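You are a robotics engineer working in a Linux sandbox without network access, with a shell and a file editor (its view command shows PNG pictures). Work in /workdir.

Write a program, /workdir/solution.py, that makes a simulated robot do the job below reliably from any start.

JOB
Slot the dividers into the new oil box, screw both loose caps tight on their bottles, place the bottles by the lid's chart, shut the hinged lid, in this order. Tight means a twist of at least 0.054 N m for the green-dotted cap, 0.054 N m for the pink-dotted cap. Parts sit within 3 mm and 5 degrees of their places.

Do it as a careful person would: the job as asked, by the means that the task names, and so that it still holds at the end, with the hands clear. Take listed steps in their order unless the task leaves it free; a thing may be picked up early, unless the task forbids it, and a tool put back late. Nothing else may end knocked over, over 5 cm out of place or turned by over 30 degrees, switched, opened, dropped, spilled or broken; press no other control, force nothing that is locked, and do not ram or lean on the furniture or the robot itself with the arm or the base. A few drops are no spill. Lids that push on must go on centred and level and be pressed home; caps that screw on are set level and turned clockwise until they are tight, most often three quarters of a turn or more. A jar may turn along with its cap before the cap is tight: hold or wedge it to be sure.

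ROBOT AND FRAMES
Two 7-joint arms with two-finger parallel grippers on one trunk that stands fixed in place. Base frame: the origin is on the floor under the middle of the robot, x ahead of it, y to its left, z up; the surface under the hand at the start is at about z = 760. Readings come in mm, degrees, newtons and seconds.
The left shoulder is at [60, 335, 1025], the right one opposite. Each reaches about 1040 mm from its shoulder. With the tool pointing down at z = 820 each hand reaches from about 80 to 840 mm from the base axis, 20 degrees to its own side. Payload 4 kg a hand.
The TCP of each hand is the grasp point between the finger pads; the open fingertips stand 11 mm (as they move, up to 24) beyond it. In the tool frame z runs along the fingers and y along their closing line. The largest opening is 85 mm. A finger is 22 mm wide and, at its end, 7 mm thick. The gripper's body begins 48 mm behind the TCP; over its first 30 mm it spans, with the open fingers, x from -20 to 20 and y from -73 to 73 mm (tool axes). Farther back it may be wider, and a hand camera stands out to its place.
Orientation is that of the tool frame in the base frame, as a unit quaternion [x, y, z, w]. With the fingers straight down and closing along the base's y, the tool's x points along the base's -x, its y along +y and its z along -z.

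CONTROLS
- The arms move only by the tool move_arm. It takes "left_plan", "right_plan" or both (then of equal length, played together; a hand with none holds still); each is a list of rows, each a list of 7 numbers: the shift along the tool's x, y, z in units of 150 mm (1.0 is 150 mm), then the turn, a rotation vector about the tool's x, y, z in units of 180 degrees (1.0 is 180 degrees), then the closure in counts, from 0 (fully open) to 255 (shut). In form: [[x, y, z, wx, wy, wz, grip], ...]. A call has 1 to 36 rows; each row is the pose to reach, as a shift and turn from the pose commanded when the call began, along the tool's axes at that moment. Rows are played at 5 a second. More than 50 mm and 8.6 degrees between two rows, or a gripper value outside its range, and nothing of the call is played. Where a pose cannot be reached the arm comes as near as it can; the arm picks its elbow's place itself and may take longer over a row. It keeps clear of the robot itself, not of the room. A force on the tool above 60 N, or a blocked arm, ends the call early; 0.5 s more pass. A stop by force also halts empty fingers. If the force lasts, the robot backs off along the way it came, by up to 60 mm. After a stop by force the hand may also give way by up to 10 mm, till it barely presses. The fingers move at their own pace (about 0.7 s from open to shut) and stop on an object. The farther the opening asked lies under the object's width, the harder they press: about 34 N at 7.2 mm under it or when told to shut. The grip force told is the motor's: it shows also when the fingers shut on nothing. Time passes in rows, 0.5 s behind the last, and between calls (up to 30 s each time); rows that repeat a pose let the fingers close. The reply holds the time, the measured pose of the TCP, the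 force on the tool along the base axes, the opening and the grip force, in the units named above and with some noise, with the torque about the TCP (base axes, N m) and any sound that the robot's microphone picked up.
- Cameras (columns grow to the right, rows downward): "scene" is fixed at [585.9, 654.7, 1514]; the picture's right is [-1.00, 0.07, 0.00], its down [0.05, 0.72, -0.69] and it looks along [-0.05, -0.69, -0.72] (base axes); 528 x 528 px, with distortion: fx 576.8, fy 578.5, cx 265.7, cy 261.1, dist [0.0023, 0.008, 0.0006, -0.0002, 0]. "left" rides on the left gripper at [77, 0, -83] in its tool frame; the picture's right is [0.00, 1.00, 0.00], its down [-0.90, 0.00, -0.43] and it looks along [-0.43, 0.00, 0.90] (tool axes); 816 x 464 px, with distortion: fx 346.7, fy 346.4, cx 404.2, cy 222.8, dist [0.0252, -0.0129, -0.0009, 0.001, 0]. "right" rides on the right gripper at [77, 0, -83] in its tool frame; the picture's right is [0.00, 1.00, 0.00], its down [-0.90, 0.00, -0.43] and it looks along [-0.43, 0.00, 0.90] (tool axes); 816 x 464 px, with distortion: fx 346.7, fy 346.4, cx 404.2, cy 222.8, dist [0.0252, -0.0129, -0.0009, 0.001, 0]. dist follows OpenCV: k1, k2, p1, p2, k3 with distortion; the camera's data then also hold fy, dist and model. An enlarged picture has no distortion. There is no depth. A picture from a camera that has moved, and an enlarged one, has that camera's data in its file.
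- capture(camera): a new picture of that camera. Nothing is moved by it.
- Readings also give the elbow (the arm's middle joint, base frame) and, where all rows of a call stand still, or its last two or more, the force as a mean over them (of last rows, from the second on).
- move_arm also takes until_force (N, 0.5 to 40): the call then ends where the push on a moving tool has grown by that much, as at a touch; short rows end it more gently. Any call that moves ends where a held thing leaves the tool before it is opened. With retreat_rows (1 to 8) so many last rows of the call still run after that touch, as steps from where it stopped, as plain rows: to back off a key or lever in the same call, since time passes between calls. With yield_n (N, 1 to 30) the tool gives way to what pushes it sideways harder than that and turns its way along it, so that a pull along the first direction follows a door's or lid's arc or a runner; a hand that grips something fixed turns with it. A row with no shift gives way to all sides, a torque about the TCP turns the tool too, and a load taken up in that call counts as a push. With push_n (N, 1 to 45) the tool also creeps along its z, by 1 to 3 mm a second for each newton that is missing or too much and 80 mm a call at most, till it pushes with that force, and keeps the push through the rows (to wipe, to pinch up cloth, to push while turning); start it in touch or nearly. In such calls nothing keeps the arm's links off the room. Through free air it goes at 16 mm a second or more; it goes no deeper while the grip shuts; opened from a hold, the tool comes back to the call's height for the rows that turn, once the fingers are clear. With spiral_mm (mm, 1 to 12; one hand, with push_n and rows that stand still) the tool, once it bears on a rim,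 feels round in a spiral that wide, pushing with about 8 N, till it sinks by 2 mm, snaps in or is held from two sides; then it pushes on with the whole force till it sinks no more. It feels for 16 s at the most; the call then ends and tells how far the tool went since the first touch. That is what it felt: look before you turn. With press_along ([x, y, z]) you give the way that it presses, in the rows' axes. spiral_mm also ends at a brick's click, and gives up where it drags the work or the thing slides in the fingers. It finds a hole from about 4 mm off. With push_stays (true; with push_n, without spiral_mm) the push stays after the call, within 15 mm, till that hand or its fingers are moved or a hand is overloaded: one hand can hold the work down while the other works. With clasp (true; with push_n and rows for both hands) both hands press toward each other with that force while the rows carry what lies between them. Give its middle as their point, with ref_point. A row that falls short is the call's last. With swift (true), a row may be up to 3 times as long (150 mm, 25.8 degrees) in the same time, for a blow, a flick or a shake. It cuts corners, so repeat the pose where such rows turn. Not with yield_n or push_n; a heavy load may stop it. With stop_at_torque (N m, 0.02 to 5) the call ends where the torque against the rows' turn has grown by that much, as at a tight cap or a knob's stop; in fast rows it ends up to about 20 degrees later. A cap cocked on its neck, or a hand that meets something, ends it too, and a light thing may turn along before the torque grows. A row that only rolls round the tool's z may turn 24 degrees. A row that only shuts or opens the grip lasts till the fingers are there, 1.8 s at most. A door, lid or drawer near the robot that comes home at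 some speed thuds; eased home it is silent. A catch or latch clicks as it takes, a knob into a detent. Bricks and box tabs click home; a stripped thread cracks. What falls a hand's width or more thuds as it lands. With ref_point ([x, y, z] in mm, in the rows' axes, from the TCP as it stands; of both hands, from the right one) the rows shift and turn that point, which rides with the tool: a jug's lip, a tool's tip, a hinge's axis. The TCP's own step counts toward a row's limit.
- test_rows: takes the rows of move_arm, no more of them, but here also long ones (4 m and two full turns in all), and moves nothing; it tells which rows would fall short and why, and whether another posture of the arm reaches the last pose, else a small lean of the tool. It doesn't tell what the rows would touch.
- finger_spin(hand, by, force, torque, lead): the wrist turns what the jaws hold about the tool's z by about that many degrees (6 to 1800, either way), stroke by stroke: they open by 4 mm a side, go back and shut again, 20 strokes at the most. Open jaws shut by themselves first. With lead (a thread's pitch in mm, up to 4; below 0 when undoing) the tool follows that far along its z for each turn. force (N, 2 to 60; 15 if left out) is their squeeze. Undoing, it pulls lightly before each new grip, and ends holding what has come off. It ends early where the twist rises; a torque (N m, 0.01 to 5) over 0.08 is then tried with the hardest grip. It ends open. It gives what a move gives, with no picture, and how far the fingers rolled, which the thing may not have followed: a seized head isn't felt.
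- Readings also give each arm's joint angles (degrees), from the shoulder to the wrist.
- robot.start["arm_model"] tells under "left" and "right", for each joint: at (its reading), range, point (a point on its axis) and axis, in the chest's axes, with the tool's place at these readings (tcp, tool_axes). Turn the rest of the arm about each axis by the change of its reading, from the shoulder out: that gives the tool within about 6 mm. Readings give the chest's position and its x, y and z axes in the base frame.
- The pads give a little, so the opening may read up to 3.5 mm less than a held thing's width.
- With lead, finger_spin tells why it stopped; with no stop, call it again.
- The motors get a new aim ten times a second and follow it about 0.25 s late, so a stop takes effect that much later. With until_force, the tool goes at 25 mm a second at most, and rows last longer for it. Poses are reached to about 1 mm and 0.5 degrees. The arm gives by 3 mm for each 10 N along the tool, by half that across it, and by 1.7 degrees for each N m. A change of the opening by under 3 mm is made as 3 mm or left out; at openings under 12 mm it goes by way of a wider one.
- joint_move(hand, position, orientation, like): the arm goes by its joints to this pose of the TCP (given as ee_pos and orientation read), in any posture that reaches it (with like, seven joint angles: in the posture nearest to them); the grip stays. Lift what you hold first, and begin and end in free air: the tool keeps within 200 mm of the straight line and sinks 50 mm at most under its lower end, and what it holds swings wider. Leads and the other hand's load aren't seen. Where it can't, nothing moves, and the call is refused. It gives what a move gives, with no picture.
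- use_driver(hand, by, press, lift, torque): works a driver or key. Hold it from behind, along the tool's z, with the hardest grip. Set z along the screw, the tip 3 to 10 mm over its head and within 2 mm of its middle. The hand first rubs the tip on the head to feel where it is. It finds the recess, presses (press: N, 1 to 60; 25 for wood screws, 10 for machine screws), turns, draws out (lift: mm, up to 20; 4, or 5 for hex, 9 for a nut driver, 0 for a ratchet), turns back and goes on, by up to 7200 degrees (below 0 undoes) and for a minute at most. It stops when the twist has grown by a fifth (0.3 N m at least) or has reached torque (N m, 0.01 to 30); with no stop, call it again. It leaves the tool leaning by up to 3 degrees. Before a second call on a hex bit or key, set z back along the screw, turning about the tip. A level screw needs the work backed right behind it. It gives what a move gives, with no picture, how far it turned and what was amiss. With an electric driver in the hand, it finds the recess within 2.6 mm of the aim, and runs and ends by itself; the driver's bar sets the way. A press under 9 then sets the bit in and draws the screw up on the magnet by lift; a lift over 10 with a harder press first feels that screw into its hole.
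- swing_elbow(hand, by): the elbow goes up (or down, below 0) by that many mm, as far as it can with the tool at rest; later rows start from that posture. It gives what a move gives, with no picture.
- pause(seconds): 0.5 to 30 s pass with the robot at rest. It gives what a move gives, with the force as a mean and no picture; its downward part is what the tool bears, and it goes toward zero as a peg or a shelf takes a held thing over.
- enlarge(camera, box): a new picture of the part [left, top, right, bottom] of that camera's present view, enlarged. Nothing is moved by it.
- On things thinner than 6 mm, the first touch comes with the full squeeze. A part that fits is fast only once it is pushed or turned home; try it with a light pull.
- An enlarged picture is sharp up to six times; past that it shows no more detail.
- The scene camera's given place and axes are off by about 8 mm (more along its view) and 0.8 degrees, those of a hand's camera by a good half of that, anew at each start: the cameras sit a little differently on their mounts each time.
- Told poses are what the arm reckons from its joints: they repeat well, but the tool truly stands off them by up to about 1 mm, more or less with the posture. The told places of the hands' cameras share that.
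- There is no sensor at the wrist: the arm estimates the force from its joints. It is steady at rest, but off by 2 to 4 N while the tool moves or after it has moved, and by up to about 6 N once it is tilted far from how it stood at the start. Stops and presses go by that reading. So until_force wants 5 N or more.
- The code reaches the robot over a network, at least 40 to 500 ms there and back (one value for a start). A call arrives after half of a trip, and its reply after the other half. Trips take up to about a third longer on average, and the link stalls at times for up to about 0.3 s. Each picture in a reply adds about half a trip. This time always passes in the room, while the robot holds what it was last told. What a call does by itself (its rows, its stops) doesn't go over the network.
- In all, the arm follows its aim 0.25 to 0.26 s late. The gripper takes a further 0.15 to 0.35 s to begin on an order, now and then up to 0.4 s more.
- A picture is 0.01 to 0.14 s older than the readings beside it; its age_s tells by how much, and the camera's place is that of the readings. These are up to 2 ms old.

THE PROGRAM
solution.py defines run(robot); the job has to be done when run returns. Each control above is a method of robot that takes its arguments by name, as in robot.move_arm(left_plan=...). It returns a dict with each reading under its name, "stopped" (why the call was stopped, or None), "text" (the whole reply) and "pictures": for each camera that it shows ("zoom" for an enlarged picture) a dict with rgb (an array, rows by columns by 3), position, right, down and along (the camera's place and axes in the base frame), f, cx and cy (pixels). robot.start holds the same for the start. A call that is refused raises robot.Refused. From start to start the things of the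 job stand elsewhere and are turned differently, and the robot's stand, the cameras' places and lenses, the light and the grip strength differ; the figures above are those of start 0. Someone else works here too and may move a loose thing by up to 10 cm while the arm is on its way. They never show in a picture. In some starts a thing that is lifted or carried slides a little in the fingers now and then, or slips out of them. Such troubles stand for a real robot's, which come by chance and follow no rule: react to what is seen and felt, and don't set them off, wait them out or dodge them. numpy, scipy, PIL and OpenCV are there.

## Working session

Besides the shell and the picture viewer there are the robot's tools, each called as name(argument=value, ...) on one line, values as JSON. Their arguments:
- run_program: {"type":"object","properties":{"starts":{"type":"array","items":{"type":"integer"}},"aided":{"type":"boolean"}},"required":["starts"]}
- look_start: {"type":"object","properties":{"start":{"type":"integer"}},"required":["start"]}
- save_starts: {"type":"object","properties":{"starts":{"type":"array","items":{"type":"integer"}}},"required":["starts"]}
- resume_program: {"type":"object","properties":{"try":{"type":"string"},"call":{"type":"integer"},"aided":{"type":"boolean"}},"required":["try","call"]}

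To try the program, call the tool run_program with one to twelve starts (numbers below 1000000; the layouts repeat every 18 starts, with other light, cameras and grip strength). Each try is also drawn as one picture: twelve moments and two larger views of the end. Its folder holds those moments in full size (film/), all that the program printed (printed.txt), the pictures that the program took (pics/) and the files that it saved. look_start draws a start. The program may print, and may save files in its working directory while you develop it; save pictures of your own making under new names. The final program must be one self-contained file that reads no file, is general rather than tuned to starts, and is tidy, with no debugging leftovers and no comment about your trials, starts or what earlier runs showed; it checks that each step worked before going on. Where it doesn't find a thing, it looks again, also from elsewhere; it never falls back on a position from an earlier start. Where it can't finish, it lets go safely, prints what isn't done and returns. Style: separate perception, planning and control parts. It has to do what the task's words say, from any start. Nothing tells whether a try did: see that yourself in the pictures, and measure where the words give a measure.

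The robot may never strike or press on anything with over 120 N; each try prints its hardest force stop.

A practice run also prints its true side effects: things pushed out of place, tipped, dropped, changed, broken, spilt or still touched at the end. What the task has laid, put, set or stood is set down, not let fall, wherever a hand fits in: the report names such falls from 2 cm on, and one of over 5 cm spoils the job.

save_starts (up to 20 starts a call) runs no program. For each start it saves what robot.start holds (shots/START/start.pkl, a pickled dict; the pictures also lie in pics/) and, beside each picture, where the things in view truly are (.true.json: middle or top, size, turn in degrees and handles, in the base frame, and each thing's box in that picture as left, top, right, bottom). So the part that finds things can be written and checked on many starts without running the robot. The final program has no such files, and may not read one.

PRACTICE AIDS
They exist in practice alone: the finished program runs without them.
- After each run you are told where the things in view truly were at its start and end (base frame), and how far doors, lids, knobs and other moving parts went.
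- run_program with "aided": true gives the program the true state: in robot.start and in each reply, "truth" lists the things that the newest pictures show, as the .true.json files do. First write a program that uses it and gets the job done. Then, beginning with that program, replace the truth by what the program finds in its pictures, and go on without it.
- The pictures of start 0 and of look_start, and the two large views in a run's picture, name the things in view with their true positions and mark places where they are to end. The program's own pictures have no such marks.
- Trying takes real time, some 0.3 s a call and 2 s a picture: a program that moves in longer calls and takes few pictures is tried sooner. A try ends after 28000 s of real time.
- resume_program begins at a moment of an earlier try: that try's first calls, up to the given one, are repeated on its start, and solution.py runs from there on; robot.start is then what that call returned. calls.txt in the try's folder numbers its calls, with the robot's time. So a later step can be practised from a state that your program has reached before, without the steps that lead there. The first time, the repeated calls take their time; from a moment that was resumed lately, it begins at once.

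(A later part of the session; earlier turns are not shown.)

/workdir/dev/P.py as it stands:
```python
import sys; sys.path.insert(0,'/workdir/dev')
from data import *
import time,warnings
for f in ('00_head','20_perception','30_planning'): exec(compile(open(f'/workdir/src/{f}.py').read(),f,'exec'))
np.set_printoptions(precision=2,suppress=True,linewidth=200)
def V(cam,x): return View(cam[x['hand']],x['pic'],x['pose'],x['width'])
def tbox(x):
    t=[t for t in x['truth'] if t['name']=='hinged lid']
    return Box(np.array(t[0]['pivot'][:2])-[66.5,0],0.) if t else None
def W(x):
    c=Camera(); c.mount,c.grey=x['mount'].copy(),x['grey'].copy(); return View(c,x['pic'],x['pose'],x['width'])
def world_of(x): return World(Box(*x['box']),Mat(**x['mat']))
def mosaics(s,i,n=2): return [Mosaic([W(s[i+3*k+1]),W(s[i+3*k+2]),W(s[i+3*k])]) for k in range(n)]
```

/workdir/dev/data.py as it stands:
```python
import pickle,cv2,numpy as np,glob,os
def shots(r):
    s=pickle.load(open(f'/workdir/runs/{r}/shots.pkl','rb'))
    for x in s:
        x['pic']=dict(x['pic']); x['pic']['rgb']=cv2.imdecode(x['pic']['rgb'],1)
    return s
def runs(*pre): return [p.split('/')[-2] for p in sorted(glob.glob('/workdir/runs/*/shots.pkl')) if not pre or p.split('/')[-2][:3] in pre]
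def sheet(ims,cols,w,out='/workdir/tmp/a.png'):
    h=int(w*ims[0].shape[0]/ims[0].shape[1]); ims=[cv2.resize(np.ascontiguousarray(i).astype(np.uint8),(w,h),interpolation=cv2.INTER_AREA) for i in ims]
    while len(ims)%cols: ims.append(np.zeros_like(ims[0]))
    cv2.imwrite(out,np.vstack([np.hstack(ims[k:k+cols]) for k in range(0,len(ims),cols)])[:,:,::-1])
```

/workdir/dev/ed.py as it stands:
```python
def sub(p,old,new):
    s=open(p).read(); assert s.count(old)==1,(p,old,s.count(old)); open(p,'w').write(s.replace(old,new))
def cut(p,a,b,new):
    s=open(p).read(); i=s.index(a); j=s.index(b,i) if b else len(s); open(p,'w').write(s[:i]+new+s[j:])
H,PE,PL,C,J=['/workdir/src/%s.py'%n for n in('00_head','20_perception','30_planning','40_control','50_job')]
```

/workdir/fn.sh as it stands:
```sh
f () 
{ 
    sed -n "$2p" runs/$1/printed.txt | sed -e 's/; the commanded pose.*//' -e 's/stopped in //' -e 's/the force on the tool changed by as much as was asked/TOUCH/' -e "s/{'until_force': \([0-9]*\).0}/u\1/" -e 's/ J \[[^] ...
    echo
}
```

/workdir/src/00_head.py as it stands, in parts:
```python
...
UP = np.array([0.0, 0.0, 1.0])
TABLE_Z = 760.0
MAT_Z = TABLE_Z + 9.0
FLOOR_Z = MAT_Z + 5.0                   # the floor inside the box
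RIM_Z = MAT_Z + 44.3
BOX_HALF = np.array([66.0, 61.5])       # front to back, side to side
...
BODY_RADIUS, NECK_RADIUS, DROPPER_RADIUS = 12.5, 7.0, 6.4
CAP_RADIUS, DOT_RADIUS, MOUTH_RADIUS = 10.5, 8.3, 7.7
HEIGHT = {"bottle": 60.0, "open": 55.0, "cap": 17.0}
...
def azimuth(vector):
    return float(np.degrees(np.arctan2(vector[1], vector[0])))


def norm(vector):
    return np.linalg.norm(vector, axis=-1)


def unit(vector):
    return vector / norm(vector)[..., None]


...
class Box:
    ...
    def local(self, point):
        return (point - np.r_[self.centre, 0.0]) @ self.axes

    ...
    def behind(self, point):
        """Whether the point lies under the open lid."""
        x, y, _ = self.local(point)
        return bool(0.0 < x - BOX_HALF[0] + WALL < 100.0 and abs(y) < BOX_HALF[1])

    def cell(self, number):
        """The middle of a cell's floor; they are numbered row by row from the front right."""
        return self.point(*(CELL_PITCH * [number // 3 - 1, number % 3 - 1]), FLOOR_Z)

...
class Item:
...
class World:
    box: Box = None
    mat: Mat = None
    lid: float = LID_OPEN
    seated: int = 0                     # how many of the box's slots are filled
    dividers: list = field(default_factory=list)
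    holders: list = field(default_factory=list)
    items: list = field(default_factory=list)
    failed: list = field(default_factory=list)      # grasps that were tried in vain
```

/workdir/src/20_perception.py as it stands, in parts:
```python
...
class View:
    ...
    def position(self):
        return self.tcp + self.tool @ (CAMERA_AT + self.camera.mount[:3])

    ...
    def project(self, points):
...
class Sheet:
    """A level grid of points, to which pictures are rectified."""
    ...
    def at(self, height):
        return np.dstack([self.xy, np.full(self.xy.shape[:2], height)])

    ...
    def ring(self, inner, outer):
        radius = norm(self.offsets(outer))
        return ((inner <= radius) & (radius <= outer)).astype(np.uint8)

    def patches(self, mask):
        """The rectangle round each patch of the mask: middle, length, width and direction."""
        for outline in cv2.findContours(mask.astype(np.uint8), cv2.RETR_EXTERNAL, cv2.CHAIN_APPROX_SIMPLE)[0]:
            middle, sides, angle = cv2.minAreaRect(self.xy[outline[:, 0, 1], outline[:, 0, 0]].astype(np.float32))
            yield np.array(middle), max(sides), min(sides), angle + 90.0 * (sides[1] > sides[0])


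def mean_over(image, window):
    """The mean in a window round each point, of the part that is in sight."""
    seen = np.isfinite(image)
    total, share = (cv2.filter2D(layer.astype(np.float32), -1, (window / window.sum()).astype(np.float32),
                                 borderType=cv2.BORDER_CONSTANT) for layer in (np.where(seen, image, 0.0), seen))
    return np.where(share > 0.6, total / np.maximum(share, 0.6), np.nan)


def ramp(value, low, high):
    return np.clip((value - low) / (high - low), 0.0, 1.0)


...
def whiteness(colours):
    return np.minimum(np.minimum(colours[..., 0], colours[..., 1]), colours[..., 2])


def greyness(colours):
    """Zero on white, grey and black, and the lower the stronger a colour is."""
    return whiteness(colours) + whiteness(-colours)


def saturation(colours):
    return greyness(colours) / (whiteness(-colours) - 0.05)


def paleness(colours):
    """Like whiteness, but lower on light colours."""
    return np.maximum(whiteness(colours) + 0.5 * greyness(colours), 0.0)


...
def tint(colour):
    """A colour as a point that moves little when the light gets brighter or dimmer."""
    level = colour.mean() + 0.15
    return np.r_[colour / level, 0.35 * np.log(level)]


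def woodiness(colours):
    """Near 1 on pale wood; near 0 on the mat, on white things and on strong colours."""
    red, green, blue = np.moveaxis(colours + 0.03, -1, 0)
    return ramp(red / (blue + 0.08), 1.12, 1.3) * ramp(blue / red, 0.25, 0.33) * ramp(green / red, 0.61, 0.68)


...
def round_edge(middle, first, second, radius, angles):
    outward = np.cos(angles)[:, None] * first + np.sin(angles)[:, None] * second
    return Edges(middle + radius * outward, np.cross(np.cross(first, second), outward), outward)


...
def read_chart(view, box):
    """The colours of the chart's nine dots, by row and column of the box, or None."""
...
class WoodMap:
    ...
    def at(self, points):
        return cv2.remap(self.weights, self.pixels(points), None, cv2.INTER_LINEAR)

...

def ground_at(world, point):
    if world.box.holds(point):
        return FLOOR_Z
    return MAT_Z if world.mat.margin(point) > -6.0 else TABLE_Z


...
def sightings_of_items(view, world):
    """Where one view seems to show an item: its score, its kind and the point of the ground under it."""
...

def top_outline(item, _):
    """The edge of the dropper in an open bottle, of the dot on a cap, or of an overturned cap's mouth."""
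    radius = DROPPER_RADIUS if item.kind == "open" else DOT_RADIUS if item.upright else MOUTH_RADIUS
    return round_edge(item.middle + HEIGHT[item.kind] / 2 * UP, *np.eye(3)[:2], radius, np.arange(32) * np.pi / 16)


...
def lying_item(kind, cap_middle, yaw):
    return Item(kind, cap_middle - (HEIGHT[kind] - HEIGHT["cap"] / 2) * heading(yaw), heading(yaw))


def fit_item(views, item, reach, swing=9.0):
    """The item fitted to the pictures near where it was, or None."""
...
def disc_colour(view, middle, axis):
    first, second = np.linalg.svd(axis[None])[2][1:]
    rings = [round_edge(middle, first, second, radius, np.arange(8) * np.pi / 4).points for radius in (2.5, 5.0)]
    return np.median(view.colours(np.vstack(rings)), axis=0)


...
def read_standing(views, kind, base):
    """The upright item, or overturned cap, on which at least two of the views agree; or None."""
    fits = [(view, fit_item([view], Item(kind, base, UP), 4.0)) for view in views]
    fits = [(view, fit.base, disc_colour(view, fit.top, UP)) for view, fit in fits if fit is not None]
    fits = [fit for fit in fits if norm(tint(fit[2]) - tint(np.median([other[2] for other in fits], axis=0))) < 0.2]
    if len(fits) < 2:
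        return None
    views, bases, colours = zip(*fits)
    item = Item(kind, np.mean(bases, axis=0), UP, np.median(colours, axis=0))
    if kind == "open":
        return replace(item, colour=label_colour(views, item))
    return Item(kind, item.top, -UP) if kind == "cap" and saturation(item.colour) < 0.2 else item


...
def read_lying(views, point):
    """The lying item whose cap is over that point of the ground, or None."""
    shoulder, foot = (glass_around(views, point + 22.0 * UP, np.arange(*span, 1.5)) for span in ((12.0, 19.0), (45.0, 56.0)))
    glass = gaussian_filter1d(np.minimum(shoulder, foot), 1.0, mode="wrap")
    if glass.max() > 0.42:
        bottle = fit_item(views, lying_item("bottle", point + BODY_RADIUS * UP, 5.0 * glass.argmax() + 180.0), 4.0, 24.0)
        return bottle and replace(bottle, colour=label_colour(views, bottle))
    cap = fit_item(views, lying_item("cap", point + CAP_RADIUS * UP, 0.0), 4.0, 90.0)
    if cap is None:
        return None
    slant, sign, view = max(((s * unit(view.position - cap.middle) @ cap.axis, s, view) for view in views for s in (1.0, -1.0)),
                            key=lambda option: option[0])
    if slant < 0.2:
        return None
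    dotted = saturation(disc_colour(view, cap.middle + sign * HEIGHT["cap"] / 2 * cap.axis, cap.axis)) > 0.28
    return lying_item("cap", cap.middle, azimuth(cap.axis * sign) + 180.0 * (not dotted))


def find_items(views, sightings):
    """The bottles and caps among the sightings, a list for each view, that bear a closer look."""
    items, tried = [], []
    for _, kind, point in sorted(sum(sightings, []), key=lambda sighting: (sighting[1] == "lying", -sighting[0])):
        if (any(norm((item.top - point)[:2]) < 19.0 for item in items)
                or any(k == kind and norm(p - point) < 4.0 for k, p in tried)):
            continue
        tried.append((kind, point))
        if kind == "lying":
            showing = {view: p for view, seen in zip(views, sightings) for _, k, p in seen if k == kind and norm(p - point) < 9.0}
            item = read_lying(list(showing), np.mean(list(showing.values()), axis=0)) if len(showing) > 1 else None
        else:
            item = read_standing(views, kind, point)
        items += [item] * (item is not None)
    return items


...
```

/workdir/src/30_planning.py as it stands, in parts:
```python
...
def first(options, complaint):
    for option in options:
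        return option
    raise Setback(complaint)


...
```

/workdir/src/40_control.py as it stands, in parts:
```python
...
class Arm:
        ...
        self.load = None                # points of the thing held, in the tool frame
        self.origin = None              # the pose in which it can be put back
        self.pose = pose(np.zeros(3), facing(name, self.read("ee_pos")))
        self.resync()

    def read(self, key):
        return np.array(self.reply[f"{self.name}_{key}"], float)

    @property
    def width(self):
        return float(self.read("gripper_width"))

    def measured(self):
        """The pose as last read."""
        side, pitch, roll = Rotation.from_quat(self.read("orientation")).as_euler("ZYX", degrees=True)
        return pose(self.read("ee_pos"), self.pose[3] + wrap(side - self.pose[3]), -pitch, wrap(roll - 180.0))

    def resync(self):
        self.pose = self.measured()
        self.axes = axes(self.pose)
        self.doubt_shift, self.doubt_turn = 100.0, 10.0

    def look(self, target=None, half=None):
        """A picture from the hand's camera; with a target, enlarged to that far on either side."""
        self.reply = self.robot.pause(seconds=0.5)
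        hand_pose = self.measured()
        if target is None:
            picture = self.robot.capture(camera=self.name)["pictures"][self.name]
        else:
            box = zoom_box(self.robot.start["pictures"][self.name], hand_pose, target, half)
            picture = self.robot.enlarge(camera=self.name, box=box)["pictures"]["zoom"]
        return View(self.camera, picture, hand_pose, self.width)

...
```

```bash
cd /workdir && . ./fn.sh; f 028_start411 138,268 150 | grep -v "shot\|fit_box\|locate_box"; f 028_start198 346,352;  f 028_start413 370,375
```

```text
=> fit_divider div113[509.6, -214.0, 785.0]@90.0 r0 0.0s
  r 112 move 1  [509.4, -214.7, 833.8] -90 0 0 F [-1.1, 0.9, 0.8] w 24.0 0 t 206.0 
  r 113 move 5 u6 [510.0, -214.3, 811.8] -90 0 0 F [-0.1, 0.7, 1.5] w 24.0 0 t 207.8 
  r 114 move 1  [510.0, -214.2, 812.2] -90 0 0 F [-0.3, 0.7, 1.6] w 2.7 22 t 209.5 
      HELD r short divider [0.8, 0.2, 27.2] tilt 180
  r 115 move 1  [509.5, -214.8, 821.7] -90 0 0 F [0.0, 0.7, -0.7] w 2.7 21 t 210.6 
      HELD r short divider [1.2, -0.3, 26.7] tilt 180
      TRUE short divider [510.0, -216.0, 795.0] -90.0 180
  r 116 move 3  [509.5, -214.5, 862.0] -90 0 0 F [-1.1, 1.0, 1.3] w 0.0 22 t 212.2 ['row 3 (right hand): the held thing left the tool
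      TRUE short divider [506.0, -214.0, 792.0] -90.0 164
Setback: the thing slipped out of the fingers
== let_go left
== let_go right
  r 117 move 1  [509.4, -214.5, 892.2] -90 0 0 F [-0.7, 0.8, 0.5] w 0.0 22 t 213.2 
  r 118 move 1  [509.0, -214.7, 932.3] -90 0 0 F [1.0, -0.6, 0.0] w 0.0 22 t 214.3 
  r 119 move 15  [500.2, -459.4, 1049.4] 0 -0 0 F [-0.4, 0.8, 0.6] w 0.0 22 t 218.1 
  r 120 move 14  [541.3, -35.8, 998.2] 90 1 -0 F [0.3, 0.9, 1.0] w 0.0 22 t 221.9 
  r 123 move 6  [488.0, -245.4, 1035.2] 90 10 -4 F [-0.2, -0.4, 1.2] w 0.0 22 t 225.9 
  r 128 move 5  [635.1, -264.1, 1030.8] 90 14 10 F [-0.6, 1.6, 0.9] w 0.0 22 t 231.8 
=> fit_divider div113[502.1, -214.0, 785.0]@90.0 r0 0.1s
=> fit_divider div113[459.6, -214.0, 785.0]@90.0 r0 0.1s
=> fit_divider None 0.1s
=> fit_divider None 0.1s
=> find_dividers [div113[502.1, -214.0, 785.0]@90.0 r0 div113[459.6, -214.0, 785.0]@90.0 r0] 0.8s
  r 133 move 21  [523.4, -221.5, 1030.7] -62 2 1 F [-0.6, -0.1, 0.2] w 24.0 0 t 241.5 
  r 134 move 8  [502.1, -214.3, 857.0] -90 -0 -0 F [0.4, 0.1, 1.0] w 24.0 0 t 244.0 
=> fit_divider div113[504.8, -212.6, 785.0]@94.0 r0 0.0s
  r 137 move 1  [502.7, -214.4, 833.9] -90 -0 0 F [-0.6, 1.9, 1.0] w 24.0 0 t 247.1 
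  r 138 move 5 u6 [502.1, -214.1, 810.7] -90 -0 0 F [-0.5, 1.4, -0.3] w 24.0 0 t 249.0 
  r 139 move 1  [506.4, -213.7, 812.7] -90 -0 1 F [5.8, 1.1, 1.2] w 3.3 23 t 250.5 
      HELD r short divider [0.4, -0.2, 20.7] tilt 178
      TRUE short divider [507.0, -214.0, 792.0] -90.0 178
      TRUE long divider+ [538.0, -39.0, 790.0] 0.0 0
      TRUE short divider+ [458.0, -215.0, 785.0] -90.0 179
      TRUE hinged lid [651.0, -20.0, 868.0] 108.0 None
  r 140 move 1  [501.8, -214.1, 821.2] -90 -0 0 F [-0.8, 0.9, 0.5] w 2.7 23 t 251.5 
      HELD r short divider [-0.1, -0.2, 21.2] tilt 180
      TRUE long divider [537.0, -1.0, 790.0] 0.0 0
      TRUE short divider [502.0, -214.0, 800.0] -90.0 180
      TRUE short divider+ [455.0, -215.0, 785.0] -90.0 180
      TRUE lime oil bottle [488.0, 105.0, 797.0] -79.0 0
      TRUE clove oil bottle [607.0, 84.0, 799.0] -2.0 0
      TRUE pepper oil bottle [548.0, 101.0, 799.0] -94.0 0
      TRUE hinged lid [649.0, -21.0, 868.0] 108.0 None
  r 141 move 3  [501.7, -213.5, 862.1] -90 -0 0 F [-1.0, -0.3, 0.4] w 2.7 22 t 253.0 
      HELD r short divider [0.5, -0.3, 21.1] tilt 180
      TRUE short divider [502.0, -214.0, 841.0] -90.0 180
== insert div113[502.1, -214.0, 785.0]@90.0 r0
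  r 142 move 17  [557.2, -43.9, 878.6] -90 0 0 F [-1.1, -0.1, 0.6] w 2.7 22 t 257.3 
      HELD r short divider [0.1, -0.7, 20.6] tilt 180
      TRUE short divider [558.0, -44.0, 858.0] -90.0 180
=> end_offset -2.07 0.0s
  r 147 move 2  [555.6, -20.9, 879.1] -90 -0 0 F [-0.3, -0.4, 1.2] w 2.7 22 t 262.5 
      HELD r short divider [0.1, -0.4, 21.1] tilt 180
      TRUE short divider [556.0, -21.0, 858.0] -90.0 180
  r 148 move 1  [555.7, -21.9, 865.4] -90 -0 0 F [0.3, 0.3, 0.7] w 2.7 22 t 263.5 
      HELD r short divider [0.2, -0.3, 20.4] tilt 180
      TRUE short divider [556.0, -22.0, 845.0] -90.0 180
  r 149 move 8 u5 [555.8, -21.1, 848.1] -90 -0 0 F [-0.7, 1.7, 2.4] w 2.7 23 t 266.0 
      HELD r short divider [-0.1, -0.1, 21.1] tilt 180
      TRUE short divider [556.0, -21.0, 827.0] -90.0 180
  r 150 move 7 u8 [555.9, -20.0, 838.2] -90 -0 0 F [-0.7, 2.5, 2.2] w 2.7 22 t 267.9 ["row 5 (right hand): TOUCH
      HELD r short divider [0.1, 0.0, 20.2] tilt 170
      TRUE short divider [556.0, -20.0, 818.0] -90.0 170
Setback: the divider did not go in
== let_go left
== let_go right
  r 151 move 2  [555.8, -21.6, 888.5] -90 -0 0 F [0.8, 0.0, 0.4] w 2.7 22 t 269.2 
      HELD r short divider [0.5, -0.1, 20.5] tilt 170
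      TRUE short divider [556.0, -22.0, 868.0] -90.0 170
  r 152 move 6  [506.6, -214.2, 858.3] -90 -0 1 F [0.3, 0.7, 0.4] w 2.7 22 t 271.4 
      HELD r short divider [-0.2, -0.2, 20.3] tilt 170
      TRUE short divider [507.0, -214.0, 838.0] -90.0 170
  r 153 move 10 u6 [506.6, -214.1, 820.2] -90 -0 1 F [-0.7, 0.0, 0.0] w 2.7 22 t 274.4 ["row 10 (right hand): TOUCH
      HELD r short divider [0.0, -0.2, 19.2] tilt 178
      TRUE short divider [507.0, -214.0, 801.0] -90.0 178
  r 154 move 1  [506.8, -213.9, 820.3] -90 0 1 F [-0.9, 0.9, 0.4] w 8.1 0 t 275.9 
      TRUE short divider [506.0, -215.0, 795.0] -90.0 175
  r 155 move 1  [505.3, -213.8, 850.4] -90 0 1 F [-0.4, 0.9, 1.6] w 8.1 0 t 276.9 
      TRUE short divider [489.0, -215.0, 777.0] -91.0 66
  r 156 move 1  [505.8, -213.7, 890.5] -90 0 1 F [-0.8, 1.6, 1.3] w 8.1 0 t 278.1 
  r 157 move 16  [501.1, -459.9, 1049.4] 0 -0 0 F [-0.2, 0.2, 0.3] w 8.1 0 t 282.2 
  r 158 move 14  [538.0, -35.0, 998.4] 90 1 -0 F [-1.2, -0.8, 1.9] w 8.1 0 t 285.8 
  r 161 move 6  [484.0, -244.5, 1034.8] 90 9 -4 F [0.4, 0.8, -0.3] w 0.0 21 t 290.6 
  r 166 move 5  [630.7, -265.7, 1029.9] 90 14 10 F [-1.9, 0.9, 0.2] w 0.0 22 t 297.1 
=> fit_divider div113[455.0, -213.5, 785.0]@89.4 r0 0.1s
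=> fit_divider None 0.1s
=> fit_divider None 0.1s
=> fit_divider None 0.1s
=> fit_divider div113[488.8, -212.7, 770.5]@89.1 r90 0.2s
=> find_dividers [div113[455.0, -213.5, 785.0]@89.4 r0 div113[488.8, -212.7, 770.5]@89.1 r-90] 1.5s
  r 171 move 21  [498.0, -94.7, 1030.7] -68 21 4 F [1.3, 0.9, -0.1] w 0.0 22 t 307.6 
  r 172 move 4  [478.7, -70.1, 1022.2] -90 22 2 F [0.1, -0.6, 1.1] w 0.0 22 t 309.2 
=> fit_divider div113[454.8, -213.5, 785.0]@90.0 r0 0.2s
=> fit_divider None 0.2s
=> fit_divider None 0.2s
=> fit_divider None 0.2s
=> fit_divider div113[488.1, -215.1, 770.5]@89.1 r90 0.4s
=> find_dividers [div113[454.8, -213.5, 785.0]@90.0 r0 div113[488.1, -215.1, 770.5]@89.1 r-90] 2.3s
== lay_flat div113[488.1, -215.1, 770.5]@89.1 r-90
  r 177 swin 0 {'hand': 'right', 'by': 49.456209884591544} [478.5, -70.6, 1022.7] -90 22 2 F [0.7, -0.2, 2.1] w 0.0 21 t 318.4 
  r 178 move 20  [485.7, -233.7, 1023.1] 59 4 0 F [-0.6, 2.1, 0.8] w 42.3 0 t 323.2 
  r 179 move 9  [487.0, -265.7, 837.7] 89 -0 0 F [0.1, 0.3, 1.3] w 42.3 0 t 325.9 
  r 182 move 1  [486.9, -266.5, 825.3] 89 -0 -0 F [-0.1, 0.5, 1.2] w 42.3 0 t 328.9 
  r 183 move 8 u6 [487.1, -266.4, 816.9] 89 -0 0 F [-0.1, 0.7, 2.5] w 42.3 1 t 330.5 ["row 4 (right hand): TOUCH
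Setback: the fingers came down on something
== let_go left
== let_go right
  r 184 move 1  [487.4, -266.5, 847.3] 89 -0 -0 F [-0.1, 0.4, 0.9] w 42.3 0 t 331.6 

  l 273 move 1  [622.3, 34.2, 900.9] 15 1 -0 F [-1.8, 3.3, 24.8] w 20.4 33 t 494.0 
      HELD l jasmine oil bottle [0.4, -0.9, 37.9] tilt 2
      TRUE jasmine oil bottle [623.0, 35.0, 863.0] -74.0 2
      TRUE juniper oil bottle [629.0, 17.0, 803.0] -34.0 1
  l 274 move 1  [622.5, 34.2, 900.0] 15 1 -0 F [-2.0, 5.2, 35.0] w 20.4 33 t 495.2 
      HELD l jasmine oil bottle [0.2, -0.9, 38.0] tilt 3
Setback a pose is out of reach

      TRUE chamomile oil bottle [624.0, 32.0, 865.0] -160.0 5
  l 287 move 1  [617.2, 36.6, 878.4] -90 -1 -2 F [1.0, -1.1, 14.1] w 20.0 32 t 541.9 
      HELD l chamomile oil bottle [1.2, 0.2, 35.4] tilt 1
      TRUE chamomile oil bottle [616.0, 36.0, 843.0] -163.0 1
      TRUE pepper oil bottle [629.0, 2.0, 818.0] -80.0 69
Setback a pose is out of reach
```

```bash
cd /workdir && . ./fn.sh; f 027_start381 150,174 150 | grep -v "shot\|locate_box"; f 027_start406 55,63 150;  sed -n '/^def end_offset/,/^# ---- bottles/p' src/20_perception.py; grep -c "^== insert" runs/02[0178]*/printed.txt | awk -F: '{s+=$2} END{print s}'; grep -h "did not go in\|does not find" runs/02[0178]*/printed.txt | sort | uniq -c
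```

```text
      HELD r short divider [0.6, 0.1, 26.8] tilt 180
      TRUE short divider [510.0, -215.0, 835.0] -90.0 180
== insert div113[510.2, -214.4, 785.0]@90.0 r0
  r 118 swin 0 {'hand': 'right', 'by': 37.05482430485176} [510.3, -214.2, 862.1] -90 0 0 F [-0.3, -0.2, 1.0] w 2.8 24 t 178.3 
      HELD r short divider [0.8, 0.3, 27.1] tilt 180
  r 119 move 6  [559.6, -44.5, 878.6] -90 0 0 F [-0.2, -0.1, 0.0] w 2.8 24 t 180.2 
      HELD r short divider [0.5, -0.3, 26.6] tilt 180
      TRUE short divider [560.0, -45.0, 852.0] -90.0 180
=> fit_box box[540.1, -19.9]@-0.03 0.0s
=> end_offset -0.4 0.0s
  r 124 move 1  [560.7, -20.6, 877.9] -90 0 0 F [-0.8, -0.4, 0.9] w 2.8 24 t 183.5 
      HELD r short divider [0.4, -0.2, 26.9] tilt 180
      TRUE short divider [561.0, -21.0, 851.0] -90.0 180
  r 125 move 1  [560.1, -19.8, 865.2] -90 -0 0 F [-0.3, -0.4, -0.1] w 2.8 23 t 184.3 
      HELD r short divider [0.3, 0.1, 27.2] tilt 180
      TRUE short divider [560.0, -20.0, 838.0] -90.0 180
  r 126 move 8 u5 [559.6, -20.0, 845.6] -90 -0 0 F [0.3, -0.1, 1.1] w 2.8 24 t 186.5 
      HELD r short divider [0.1, -0.4, 26.6] tilt 180
      TRUE short divider [560.0, -20.0, 819.0] -90.0 180
  r 127 move 7 u8 [560.2, -20.0, 829.6] -90 -0 0 F [0.2, 1.5, -0.5] w 2.8 24 t 188.4 ["row 7 (right hand): TOUCH
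      HELD r short divider [0.0, 0.2, 26.6] tilt 180
      TRUE short divider [560.0, -20.0, 803.0] -90.0 180
Setback: the divider did not go in

=> fit_divider div113[511.5, -215.6, 785.0]@90.0 r0 0.1s
=> fit_divider div113[461.6, -215.6, 785.0]@90.0 r0 0.1s
=> find_dividers [div122[611.4, -215.6, 785.0]@90.0 r0 div122[561.5, -215.6, 785.0]@90.0 r0 div113[511.5, -215.6, 785.0]@90.0 r0 div113[461.6, -215.6,
  r 63 move 7  [612.0, -215.4, 857.4] 90 0 -0 F [1.7, -0.3, -0.5] w 24.0 0 t 101.4 
  shot 19 take_divider
=> fit_divider div122[610.7, -215.2, 785.0]@90.0 r0 0.0s
  r 66 move 1  [611.8, -215.8, 835.0] 90 0 -0 F [-1.2, -1.1, -1.1] w 24.0 0 t 103.6 
  r 67 move 5 u6 [611.2, -216.2, 818.1] 90 0 -0 F [-1.2, -0.3, 0.9] w 24.0 0 t 105.2 ["row 5 (right hand): TOUCH
Setback: the fingers came down on something

def end_offset(view, top, along, length):
    """How much farther along than thought a held divider is, told by its end over the mat; or None."""
    end = top + length / 2 * along
    corner = end - (DIVIDER_HEIGHT - 3.0 if (view.position - end) @ along > 0 else 3.0) * UP
    across = np.cross(UP, along)
    _, fall, normals = trace(view, straight_edge(corner - 0.6 * across, corner + 0.6 * across, along, 0.3), woodiness, 6.0)
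    if np.median(fall) < 0.4:
        return None
    return float(np.median(normals @ (view.position - corner) / (normals @ along)))


# ---- bottles and caps ------------------------------------------------------------------
101
      2 Setback: the divider did not go in
```

```bash
cd /workdir/dev && cat > e1.py <<'E'
from ed import *
sub(H,'''    @property
    def upright(self):
        return self.axis[2] > 0.9

    @property
    def lying(self):
        return abs(self.axis[2]) < 0.5
''','''    @property
    def tilt(self):
        return float(np.degrees(np.arccos(self.axis[2])))

    @property
    def upright(self):
        return self.tilt < 1.0

    @property
    def overturned(self):
        return self.tilt > 179.0

    @property
    def slanting(self):
        """Whether it lies or leans."""
        return not (self.upright or self.overturned)
''')
sub(PE,'''    return np.r_[colour / level, 0.35 * np.log(level)]''','''    return np.concatenate([colour / level, 0.35 * np.log(level)], axis=-1)''')
sub(PE,'''    level = colour.mean() + 0.15''','''    level = colour.mean(axis=-1, keepdims=True) + 0.15''')
sub(PE,'''def find_items(views, sightings):''','''def bottle_pattern():
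    """Points on and beside a bottle, as height, radius and angle from the side that is seen, and for
    each how much it counts that it is white, and that it has the bottle's own colour."""
    arc, sides = np.linspace(-1.2, 1.2, 5), (-np.pi / 2, np.pi / 2)
    groups = [((45.0, 51.5, 58.0), [CAP_RADIUS], arc, 1.0, 0.0), ((46.0, 51.5, 57.0), [CAP_RADIUS + 2.5], sides, -0.5, 0.0),
              ((40.0, 63.0), [CAP_RADIUS], arc[1:4], -0.5, 0.0), ([60.0], [5.5], np.arange(6.0), 0.0, 0.3),
              ((8.0, 14.0, 22.0, 28.0), [BODY_RADIUS], arc, 0.0, 1.0), ((8.0, 18.0, 28.0), [BODY_RADIUS + 2.5], sides, 0.0, -0.5),
              ((2.0, 34.0), [BODY_RADIUS], arc[1:4], 0.0, -0.5)]
    return np.array([[*point, *np.divide(group[3:], np.prod([len(part) for part in group[:3]]))]
                     for group in groups for point in product(*group[:3])]).T


def fit_leaning(views, eye, seen, colour):
    """The bottle of that colour, in whatever attitude, whose cap lies on the line from the eye to the
    point seen; and how well it fits."""
    height, radius, angle, as_white, as_coloured = bottle_pattern()

    def bottles(numbers):
        x, y, z, yaw, tilt = numbers
        along = Rotation.from_euler("ZY", np.c_[yaw, tilt], degrees=True).apply(UP)
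        cap = eye + np.outer((z - eye[2]) / (seen - eye)[2], seen - eye) + np.c_[x, y, 0.0 * z]
        return cap - (HEIGHT["bottle"] - HEIGHT["cap"] / 2) * along, along

    def cost(numbers):
        (bases, along), scores = bottles(numbers), []
        for view in views:
            side = unit(np.cross(along, view.position - bases))
            frames = np.stack([along, np.cross(side, along), side], axis=1)
            colours = view.colours(bases[:, None] + np.c_[height, radius * np.cos(angle), radius * np.sin(angle)] @ frames)
            alike = np.exp(-(norm(tint(colours) - tint(colour)) / 0.35) ** 2)
            scores.append(np.nan_to_num(ramp(paleness(colours), 0.8, 1.4)) @ as_white + np.nan_to_num(alike) @ as_coloured)
        return np.maximum(TABLE_Z - bases[:, 2], 0.0) - np.mean(scores, axis=0)

    bounds = [(-9.0, 9.0), (-9.0, 9.0), (TABLE_Z + 10.0, RIM_Z + 55.0), (-180.0, 180.0), (0.0, 130.0)]
    best = differential_evolution(cost, bounds, maxiter=70, popsize=24, polish=False, updating="deferred", vectorized=True, seed=0)
    (base,), (along,) = bottles(best.x[:, None])
    return -best.fun, Item("bottle", base, along, colour)


def find_items(views, sightings):''')
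E
python e1.py; grep -n "\.lying\|\.upright" ../src/*.py | cut -c1-170; cat > t_lean.py <<'E'
from P import *
NAMES='juniper mandarin pepper rose chamomile jasmine clove lime patchouli'.split()
def cases(pre):
    for r in runs(*pre):
        s=shots(r); x=[y for y in s if y['tag']=='look_at_chart'][-1]; chart=read_chart(W(x),Box(*x['box']))
        ks=[k for k,y in enumerate(s) if y['tag']=='sample']
        drops=[int(l.split()[2]) for l in open(f'/workdir/runs/{r}/printed.txt') if l.startswith('## drop')]
        for j,n in enumerate(drops):
            i=ks[12*j]; t=[t for t in s[i]['truth'] if t['name'].startswith(NAMES[n])][0]
            yield r,s,i,n,t,chart
def overlay(v,b,half=60):
    w=v.views[-1]
    for u in v.views:
        p=u.project(b.middle); h,wd=u.picture['rgb'].shape[:2]
        if 40<p[0]<wd-40 and 40<p[1]<h-40: w=u; break
    p=w.project(b.middle); r=half*w.picture['f']/norm(b.middle-w.position); M=np.array([[100/r,0,100-p[0]*100/r],[0,100/r,100-p[1]*100/r]])
    im=cv2.warpAffine(w.picture['rgb'],M,(200,200),flags=cv2.INTER_CUBIC)
    ac=np.linalg.svd(b.axis[None])[2][1:]
    for h,rad in ((0,12.5),(30,12.5),(43,10.5),(60,10.5)):
        q=w.project(round_edge(b.base+h*b.axis,*ac,rad,np.arange(24)*np.pi/12).points)@M[:,:2].T+M[:,2]
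        cv2.polylines(im,[q.round().astype(np.int32)],True,(0,255,255),1)
    return im
if __name__=='__main__':
  ims=[]
  for r,s,i,n,t,chart in cases(['028']):
    views=mosaics(s,i,4); world=world_of(s[i]); c=np.array(t['centre'])
    if t['tilt']<3 and c[2]<806: print(r,n,'standing'); continue
    seeds=[(sc,v,p+HEIGHT.get(k,20.)*UP) for v in views for sc,k,p in sightings_of_items(v,world)]
    def off(v,p,q): return norm(np.cross(unit(p-v.position),q-p))
    seeds=sorted([z for z in seeds if off(z[1],z[2],c)<32],key=lambda z:-z[0])
    t0=time.time(); res=[fit_leaning(views,v.position,p,chart[n]) for _,v,p in seeds[:3]]
    if not res: print(r,n,'no seeds'); continue
    sc,b=max(res,key=lambda z:z[0])
    print(r[4:],NAMES[n],len(seeds),'sc',np.round([z[0] for z in res],2),'err',(b.middle-c).round(1),'tilt %.0f/%.0f'%(b.tilt,t['tilt']),'z %.0f'%(c[2]-769),'%.1fs'%((time.time()-t0)/len(res)))
    ims+=[overlay(views[0],b),overlay(views[2],b)]
  sheet(ims,6,200)
E
python t_lean.py
```

```text
../src/00_head.py:283:        return not (self.upright or self.overturned)
../src/20_perception.py:529:    radius = DROPPER_RADIUS if item.kind == "open" else DOT_RADIUS if item.upright else MOUTH_RADIUS
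../src/20_perception.py:550:    features = [paleness] if item.lying or item.kind == "open" else DOT_FEATURES
../src/20_perception.py:553:        if item.lying:
../src/20_perception.py:556:        shape, shift, contrast = best_match(views, shapes, lying_outline if item.lying else top_outline, features, reach, step)
../src/30_planning.py:221:    turn = wrap(azimuth(after.axis) - azimuth(before.axis)) if before.lying else 0.0
../src/30_planning.py:408:    if item.lying:
../src/30_planning.py:417:    turns = (0.0, 180.0) if item.lying else np.arange(0.0, 360.0, 30.0)
../src/30_planning.py:421:        laid = laid_at(item, spot, turn) if item.lying else replace(item, base=spot + HEIGHT[item.kind] * UP)
../src/50_job.py:474:        if not bottle.upright:
../src/50_job.py:485:                      key=lambda cap: (cap.number != bottle.number, cap.upright))
../src/50_job.py:486:            if cap.upright:
../src/50_job.py:504:        bottle = min(waiting, key=lambda item: (not world.box.holds(item.base), item.lying, item.base[1]))
../src/50_job.py:505:        if bottle.lying:
start198 pepper 4 sc [1.45 1.45 1.45] err [-0.3 -1.6 -0.2] tilt 66/60 z 53 0.2s
028_start198 0 standing
start207 pepper 10 sc [1.07 1.07 1.07] err [-0.9 -1.3 -0.9] tilt 93/90 z 13 0.3s
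028_start207 0 no seeds
start207 chamomile 6 sc [1.63 1.63 1.64] err [ 0.  -1.2 -0.7] tilt 55/51 z 53 0.2s
028_start410 2 standing
start410 juniper 5 sc [1.44 0.82 1.41] err [-1.5  1.3  0.6] tilt 98/95 z 49 0.4s
028_start410 4 standing
start411 clove 4 sc [1.3  1.28 1.31] err [-0.8  0.2  1.7] tilt 1/0 z 67 0.3s
028_start411 8 no seeds
start411 jasmine 9 sc [1.74 1.74 1.74] err [ 0.2 -0.8 -1.6] tilt 92/90 z 13 0.2s
028_start411 4 standing
start412 pepper 4 sc [1.27 1.27 1.27] err [ 0.   0.1 -0.5] tilt 3/0 z 67 0.2s
start412 patchouli 5 sc [1.49 0.97 1.49] err [-0.3  0.6  0.3] tilt 2/0 z 67 0.3s
start412 mandarin 10 sc [1.59 0.81 1.59] err [ 0.8  0.9 -0.5] tilt 92/90 z 13 0.2s
start412 chamomile 10 sc [1.51 1.51 1.51] err [-0.9  1.2  1.1] tilt 2/0 z 74 0.2s
start412 jasmine 7 sc [0.64 0.89 0.84] err [ 5.1  0.3 -1.6] tilt 73/65 z 48 0.4s
start413 pepper 2 sc [1.13 0.71] err [-10.9 -37.8 -14.3] tilt 70/100 z 52 0.3s
start413 patchouli 8 sc [1.57 1.57 1.57] err [-0.4  1.9 -0.9] tilt 92/90 z 13 0.2s
028_start413 5 no seeds
```

```bash
cd /workdir/dev && cat > v1.py <<'E'
from t_lean import *
ims=[]
for r,s,i,n,t,chart in cases(['028']):
    if (r[-3:],n) in (('207',0),('411',8),('413',5),('413',2),('412',5)):
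        views=mosaics(s,i,4); print(r,n,t['centre'],t['tilt'],s[i]['box'])
        b=Item('bottle',np.array(t['centre'])-30*UP,UP)
        for v in views:
            b.__class__; im=overlay(v,b,70); ims.append(im)
sheet(ims,4,200)
E
sed -i 's/    for h,rad in ((0,12.5),(30,12.5),(43,10.5),(60,10.5)):/    for h,rad in ((0,12.5),(30,12.5),(43,10.5),(60,10.5)) if half==60 else ():/' t_lean.py; python v1.py
```

```text
028_start207 0 [488.0, 118.0, 816.0] 64 (array([490.44, 128.04]), np.float64(0.6309508033669313))
028_start411 8 [499.0, -30.0, 817.0] 60 (array([536.43, -20.03]), np.float64(-0.5569923957453548))
028_start412 5 [493.0, -32.0, 817.0] 65 (array([539.34, -20.52]), np.float64(-0.08521676578542166))
028_start413 2 [625.0, 7.0, 821.0] 100 (array([639.37, -18.59]), np.float64(0.21828222208301956))
028_start413 5 [675.0, -7.0, 820.0] 84 (array([638.53, -20.92]), np.float64(0.2321074526246909))
```

View /workdir/tmp/a.png

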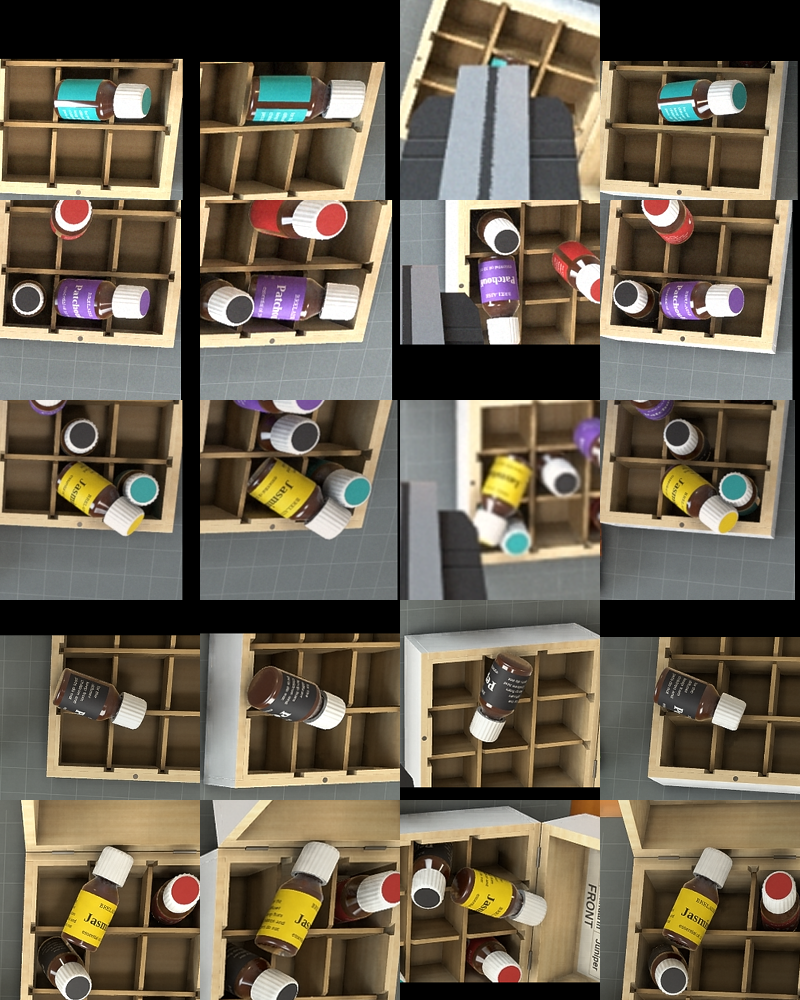

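```bash
cd /workdir/dev && cat > e1.py <<'E'
from ed import *
sub(H,'''    @property
    def slanting(self):
        """Whether it lies or leans."""
        return not (self.upright or self.overturned)
''','''    @property
    def lying(self):
        return self.axis[2] == 0.0

    @property
    def leaning(self):
        return not (self.upright or self.overturned or self.lying)
''')
sub(H,'''    failed: list = field(default_factory=list)      # grasps that were tried in vain''','''    failed: list = field(default_factory=list)      # grasps that were tried in vain
    doubted: list = field(default_factory=list)     # places where a close look found no standing bottle''')
# ---- perception
cut(PE,'def ground_at','def top_outline','''def can_stand(world, point):
    """Whether there is ground at that point, with room for a thing, in the part of the table that matters."""
    box = world.box
    if np.all(np.abs(box.local(point)[:2]) < BOX_HALF + 7.0):
        return any(norm(point - box.cell(number)) < 8.0 and point[2] == FLOOR_Z for number in range(9))
    margin = world.mat.margin(point)
    return point[2] == (MAT_Z if margin > -6.0 else TABLE_Z) and margin > -190.0 and not box.behind(point)


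def survey_sheet(box, step):
    return Sheet(box.centre + [-260.0, -180.0], box.centre + [200.0, 470.0], step)


def peaks(scores, least, span):
    """Where the scores have a peak higher than that, the highest first."""
    smooth = cv2.GaussianBlur(np.maximum(scores, 0.0), (0, 0), 1.5) * (scores > least)
    return sorted(zip(*np.nonzero((smooth > 0.0) & (smooth == maximum_filter(smooth, span)))), key=lambda index: -scores[index])


def item_scores(colours, sheet, kind):
    """For each point of a rectified picture, how well it passes for the top of such an item.

    A cap shows a white ring round a dot, an open bottle a white disc in dark glass, and a
    lying cap or bottle a white patch with nothing white around it.
    """
    if kind == "lying":
        return sheet.least(paleness(colours), 0.0, 6.5) - np.fmax(mean_over(paleness(colours), sheet.ring(16.0, 18.0)), 0.8)
    if kind == "open":
        return sheet.least(paleness(colours), 0.0, 5.5) + np.minimum(sheet.least(-paleness(colours), 9.0, 10.0), -0.6)
    white, grey = (sheet.least(image, 8.6, 9.6) - mean_over(image, sheet.ring(0.0, 7.0))
                   for image in (whiteness(colours), greyness(colours)))
    return np.nan_to_num(np.minimum(np.maximum(white, grey), sheet.least(whiteness(colours), 8.6, 9.6) - 0.5))


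def sightings_of_items(view, world):
    """Where one view seems to show an item: its score, its kind and the point of the ground under it."""
    sheet, found = survey_sheet(world.box, 1.0), []
    for kind, height, least in (*((*pair, 0.12) for pair in HEIGHT.items()), ("lying", 20.0, 0.4)):
        points = sheet.at(MAT_Z - 3.0 + height)
        scores = item_scores(view.colours(points), sheet, kind)
        for index, ground in product(peaks(scores, least, 15), (TABLE_Z, MAT_Z, FLOOR_Z)[:2 + (kind == "bottle")]):
            ray = points[index] - view.position
            point = np.r_[view.position[:2] + ray[:2] * (ground + height - view.position[2]) / ray[2], ground]
            if can_stand(world, point) and not any(kind == "bottle" and norm(point - place) < 5.0 for place in world.doubted):
                found.append((scores[index], kind, point))
    return found


''')
sub(PE,'''    def patches(self, mask):''','''    def least(self, image, inner, outer):
        """The least value on a ring round each point, thin gaps aside."""
        return cv2.erode(cv2.dilate(np.nan_to_num(image, nan=-9.0), np.ones((3, 3), np.uint8)), self.ring(inner, outer))

    def patches(self, mask):''')
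sub(PE,'''def woodiness(colours):''','''def likeness(colours, colour):
    return np.nan_to_num(np.exp(-(norm(tint(colours) - tint(colour)) / 0.35) ** 2))


def woodiness(colours):''')
sub(PE,'''            alike = np.exp(-(norm(tint(colours) - tint(colour)) / 0.35) ** 2)
            scores.append(np.nan_to_num(ramp(paleness(colours), 0.8, 1.4)) @ as_white + np.nan_to_num(alike) @ as_coloured)
''','''            scores.append(np.nan_to_num(ramp(paleness(colours), 0.8, 1.4)) @ as_white + likeness(colours, colour) @ as_coloured)
''')
sub(PE,'''    return -best.fun, Item("bottle", base, along, colour)

''','''    return -best.fun, Item("bottle", base, along if along[2] < 0.98 else UP, colour)


def find_stray_bottle(views, world, colour):
    """The bottle of that colour, wherever and however it has come to rest; or None.

    The search starts from white patches near that colour that are no known item's.
    """
    sheet, fits = survey_sheet(world.box, 1.5), []
    points = sheet.at(RIM_Z)
    for view in views:
        colours, rays = view.colours(points), unit(points - view.position)
        near = maximum_filter(mean_over(likeness(colours, colour), sheet.ring(0.0, 6.0)), 55)
        scores = np.nan_to_num(sheet.least(paleness(colours), 0.0, 5.0) * near)
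        for item in world.items:
            scores[norm(np.cross(rays, item.top - 6.0 * item.axis - view.position)) < 13.0] = 0.0
        fits += [fit_leaning(views, view.position, points[index], colour) for index in peaks(scores, 0.3, 15)[:3]]
    score, bottle = max(fits, key=lambda fit: fit[0], default=(0.0, None))
    return bottle if score > 0.95 else None

''')
sub(PE,'''    fits = [(view, fit_item([view], Item(kind, base, UP), 4.0)) for view in views]
''','''    views = [view for view in views if np.isfinite(disc_colour(view, base + HEIGHT[kind] * UP, UP)).all()]
    fits = [(view, fit_item([view], Item(kind, base, UP), 4.0)) for view in views]
''')
sub(PE,'''    if len(fits) < 2:
        return None
    views, bases''','''    if len(fits) < 2 or (kind == "bottle" and 2 * len(fits) <= len(views)):
        return None
    views, bases''')
sub(PE,'on which at least two of the views agree; or None.','on which the views agree; or None.')
cut(PE,'''    cap = fit_item(views, lying_item("cap", point + CAP_RADIUS * UP, 0.0), 4.0, 90.0)''','def bottle_pattern','''    return fit_item(views, lying_item("cap", point + CAP_RADIUS * UP, 0.0), 4.0, 90.0)


def read_ends(view, cap):
    """The lying cap, turned the right way round by whether the end in sight has the dot or the mouth; or None."""
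    cap = fit_item([view], cap, 7.0, 24.0)
    if cap is None:
        return None
    near = cap.axis * np.sign((view.position - cap.middle) @ cap.axis)
    dotted = saturation(disc_colour(view, cap.middle + HEIGHT["cap"] / 2 * near, near)) > 0.25
    return lying_item("cap", cap.middle, azimuth(near if dotted else -near))


''')
sub(PE,'"""The lying item whose cap is over that point of the ground, or None."""','"""The lying item whose cap is over that point of the ground, or None. A loose cap may point either way."""')
E
python e1.py; cat > t_lean2.py <<'E'
from t_lean import *
for r,s,i,n,t,chart in cases(['028']):
    world=world_of(s[i]); c=np.array(t['centre']); out=''
    for nv in (2,3,4):
        views=mosaics(s,i,nv); t0=time.time()
        world.items=find_items(views,[sightings_of_items(v,world) for v in views])
        world.items=[b for b in world.items if b.kind=='cap' or b.colour is not None]
        known=min(world.items,key=lambda b:norm(b.middle-c)); 
        if norm(known.middle-c)<22: out+=' | %s tilt%.0f e%.0f'%(known.kind,known.tilt,norm(known.middle-c)); continue
        t0=time.time(); b=find_stray_bottle(views,world,chart[n])
        out+=' | '+('None' if b is None else 'stray e%.1f t%.0f'%(norm(b.middle-c),b.tilt))+' %.0fs'%(time.time()-t0)
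    print(r[9:],NAMES[n][:5],'t%d z%d'%(t['tilt'],c[2]-769),out)
E
python t_lean2.py
```

```text
198 peppe t60 z53  | stray e2.2 t64 1s | stray e2.5 t66 3s | stray e1.8 t67 5s
198 junip t0 z35  | bottle tilt0 e1 | bottle tilt0 e1 | bottle tilt0 e1
207 peppe t90 z13  | bottle tilt90 e1 | bottle tilt90 e1 | bottle tilt90 e1
207 junip t64 z47  | stray e1.6 t72 2s | stray e1.6 t72 3s | stray e0.5 t65 6s
207 chamo t51 z53  | stray e1.3 t56 1s | stray e1.7 t55 2s | stray e1.6 t55 5s
410 peppe t0 z35  | bottle tilt0 e1 | bottle tilt0 e2 | bottle tilt0 e1
410 junip t95 z49  | stray e0.9 t97 2s | stray e2.4 t98 4s | stray e1.8 t98 6s
410 chamo t0 z35  | bottle tilt0 e1 | bottle tilt0 e1 | bottle tilt0 e1
411 clove t0 z67  | stray e3.0 t0 2s | stray e2.4 t0 3s | stray e2.1 t0 6s
411 patch t60 z48  | stray e5.7 t63 1s | stray e2.2 t61 3s | stray e2.3 t61 5s
411 jasmi t90 z13  | bottle tilt90 e1 | bottle tilt90 e1 | bottle tilt90 e1
411 chamo t0 z35  | bottle tilt0 e0 | bottle tilt0 e0 | bottle tilt0 e0
412 peppe t0 z67  | stray e7.4 t0 2s | stray e6.5 t0 3s | stray e1.9 t0 5s
412 patch t0 z67  | stray e2.8 t0 1s | stray e2.6 t0 3s | stray e1.6 t0 4s
412 manda t90 z13  | bottle tilt90 e1 | bottle tilt90 e1 | bottle tilt90 e1
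412 chamo t0 z74  | stray e3.3 t0 1s | stray e2.9 t0 2s | stray e3.1 t0 5s
412 jasmi t65 z48  | stray e4.2 t74 1s | stray e1.5 t67 3s | stray e2.7 t71 5s
413 peppe t100 z52  | stray e2.2 t102 2s | stray e2.6 t104 3s | stray e2.8 t103 5s
413 patch t90 z13  | bottle tilt90 e2 | bottle tilt90 e1 | bottle tilt90 e1
413 jasmi t84 z51  | stray e2.6 t84 1s | stray e2.9 t87 3s | stray e2.7 t86 5s
```

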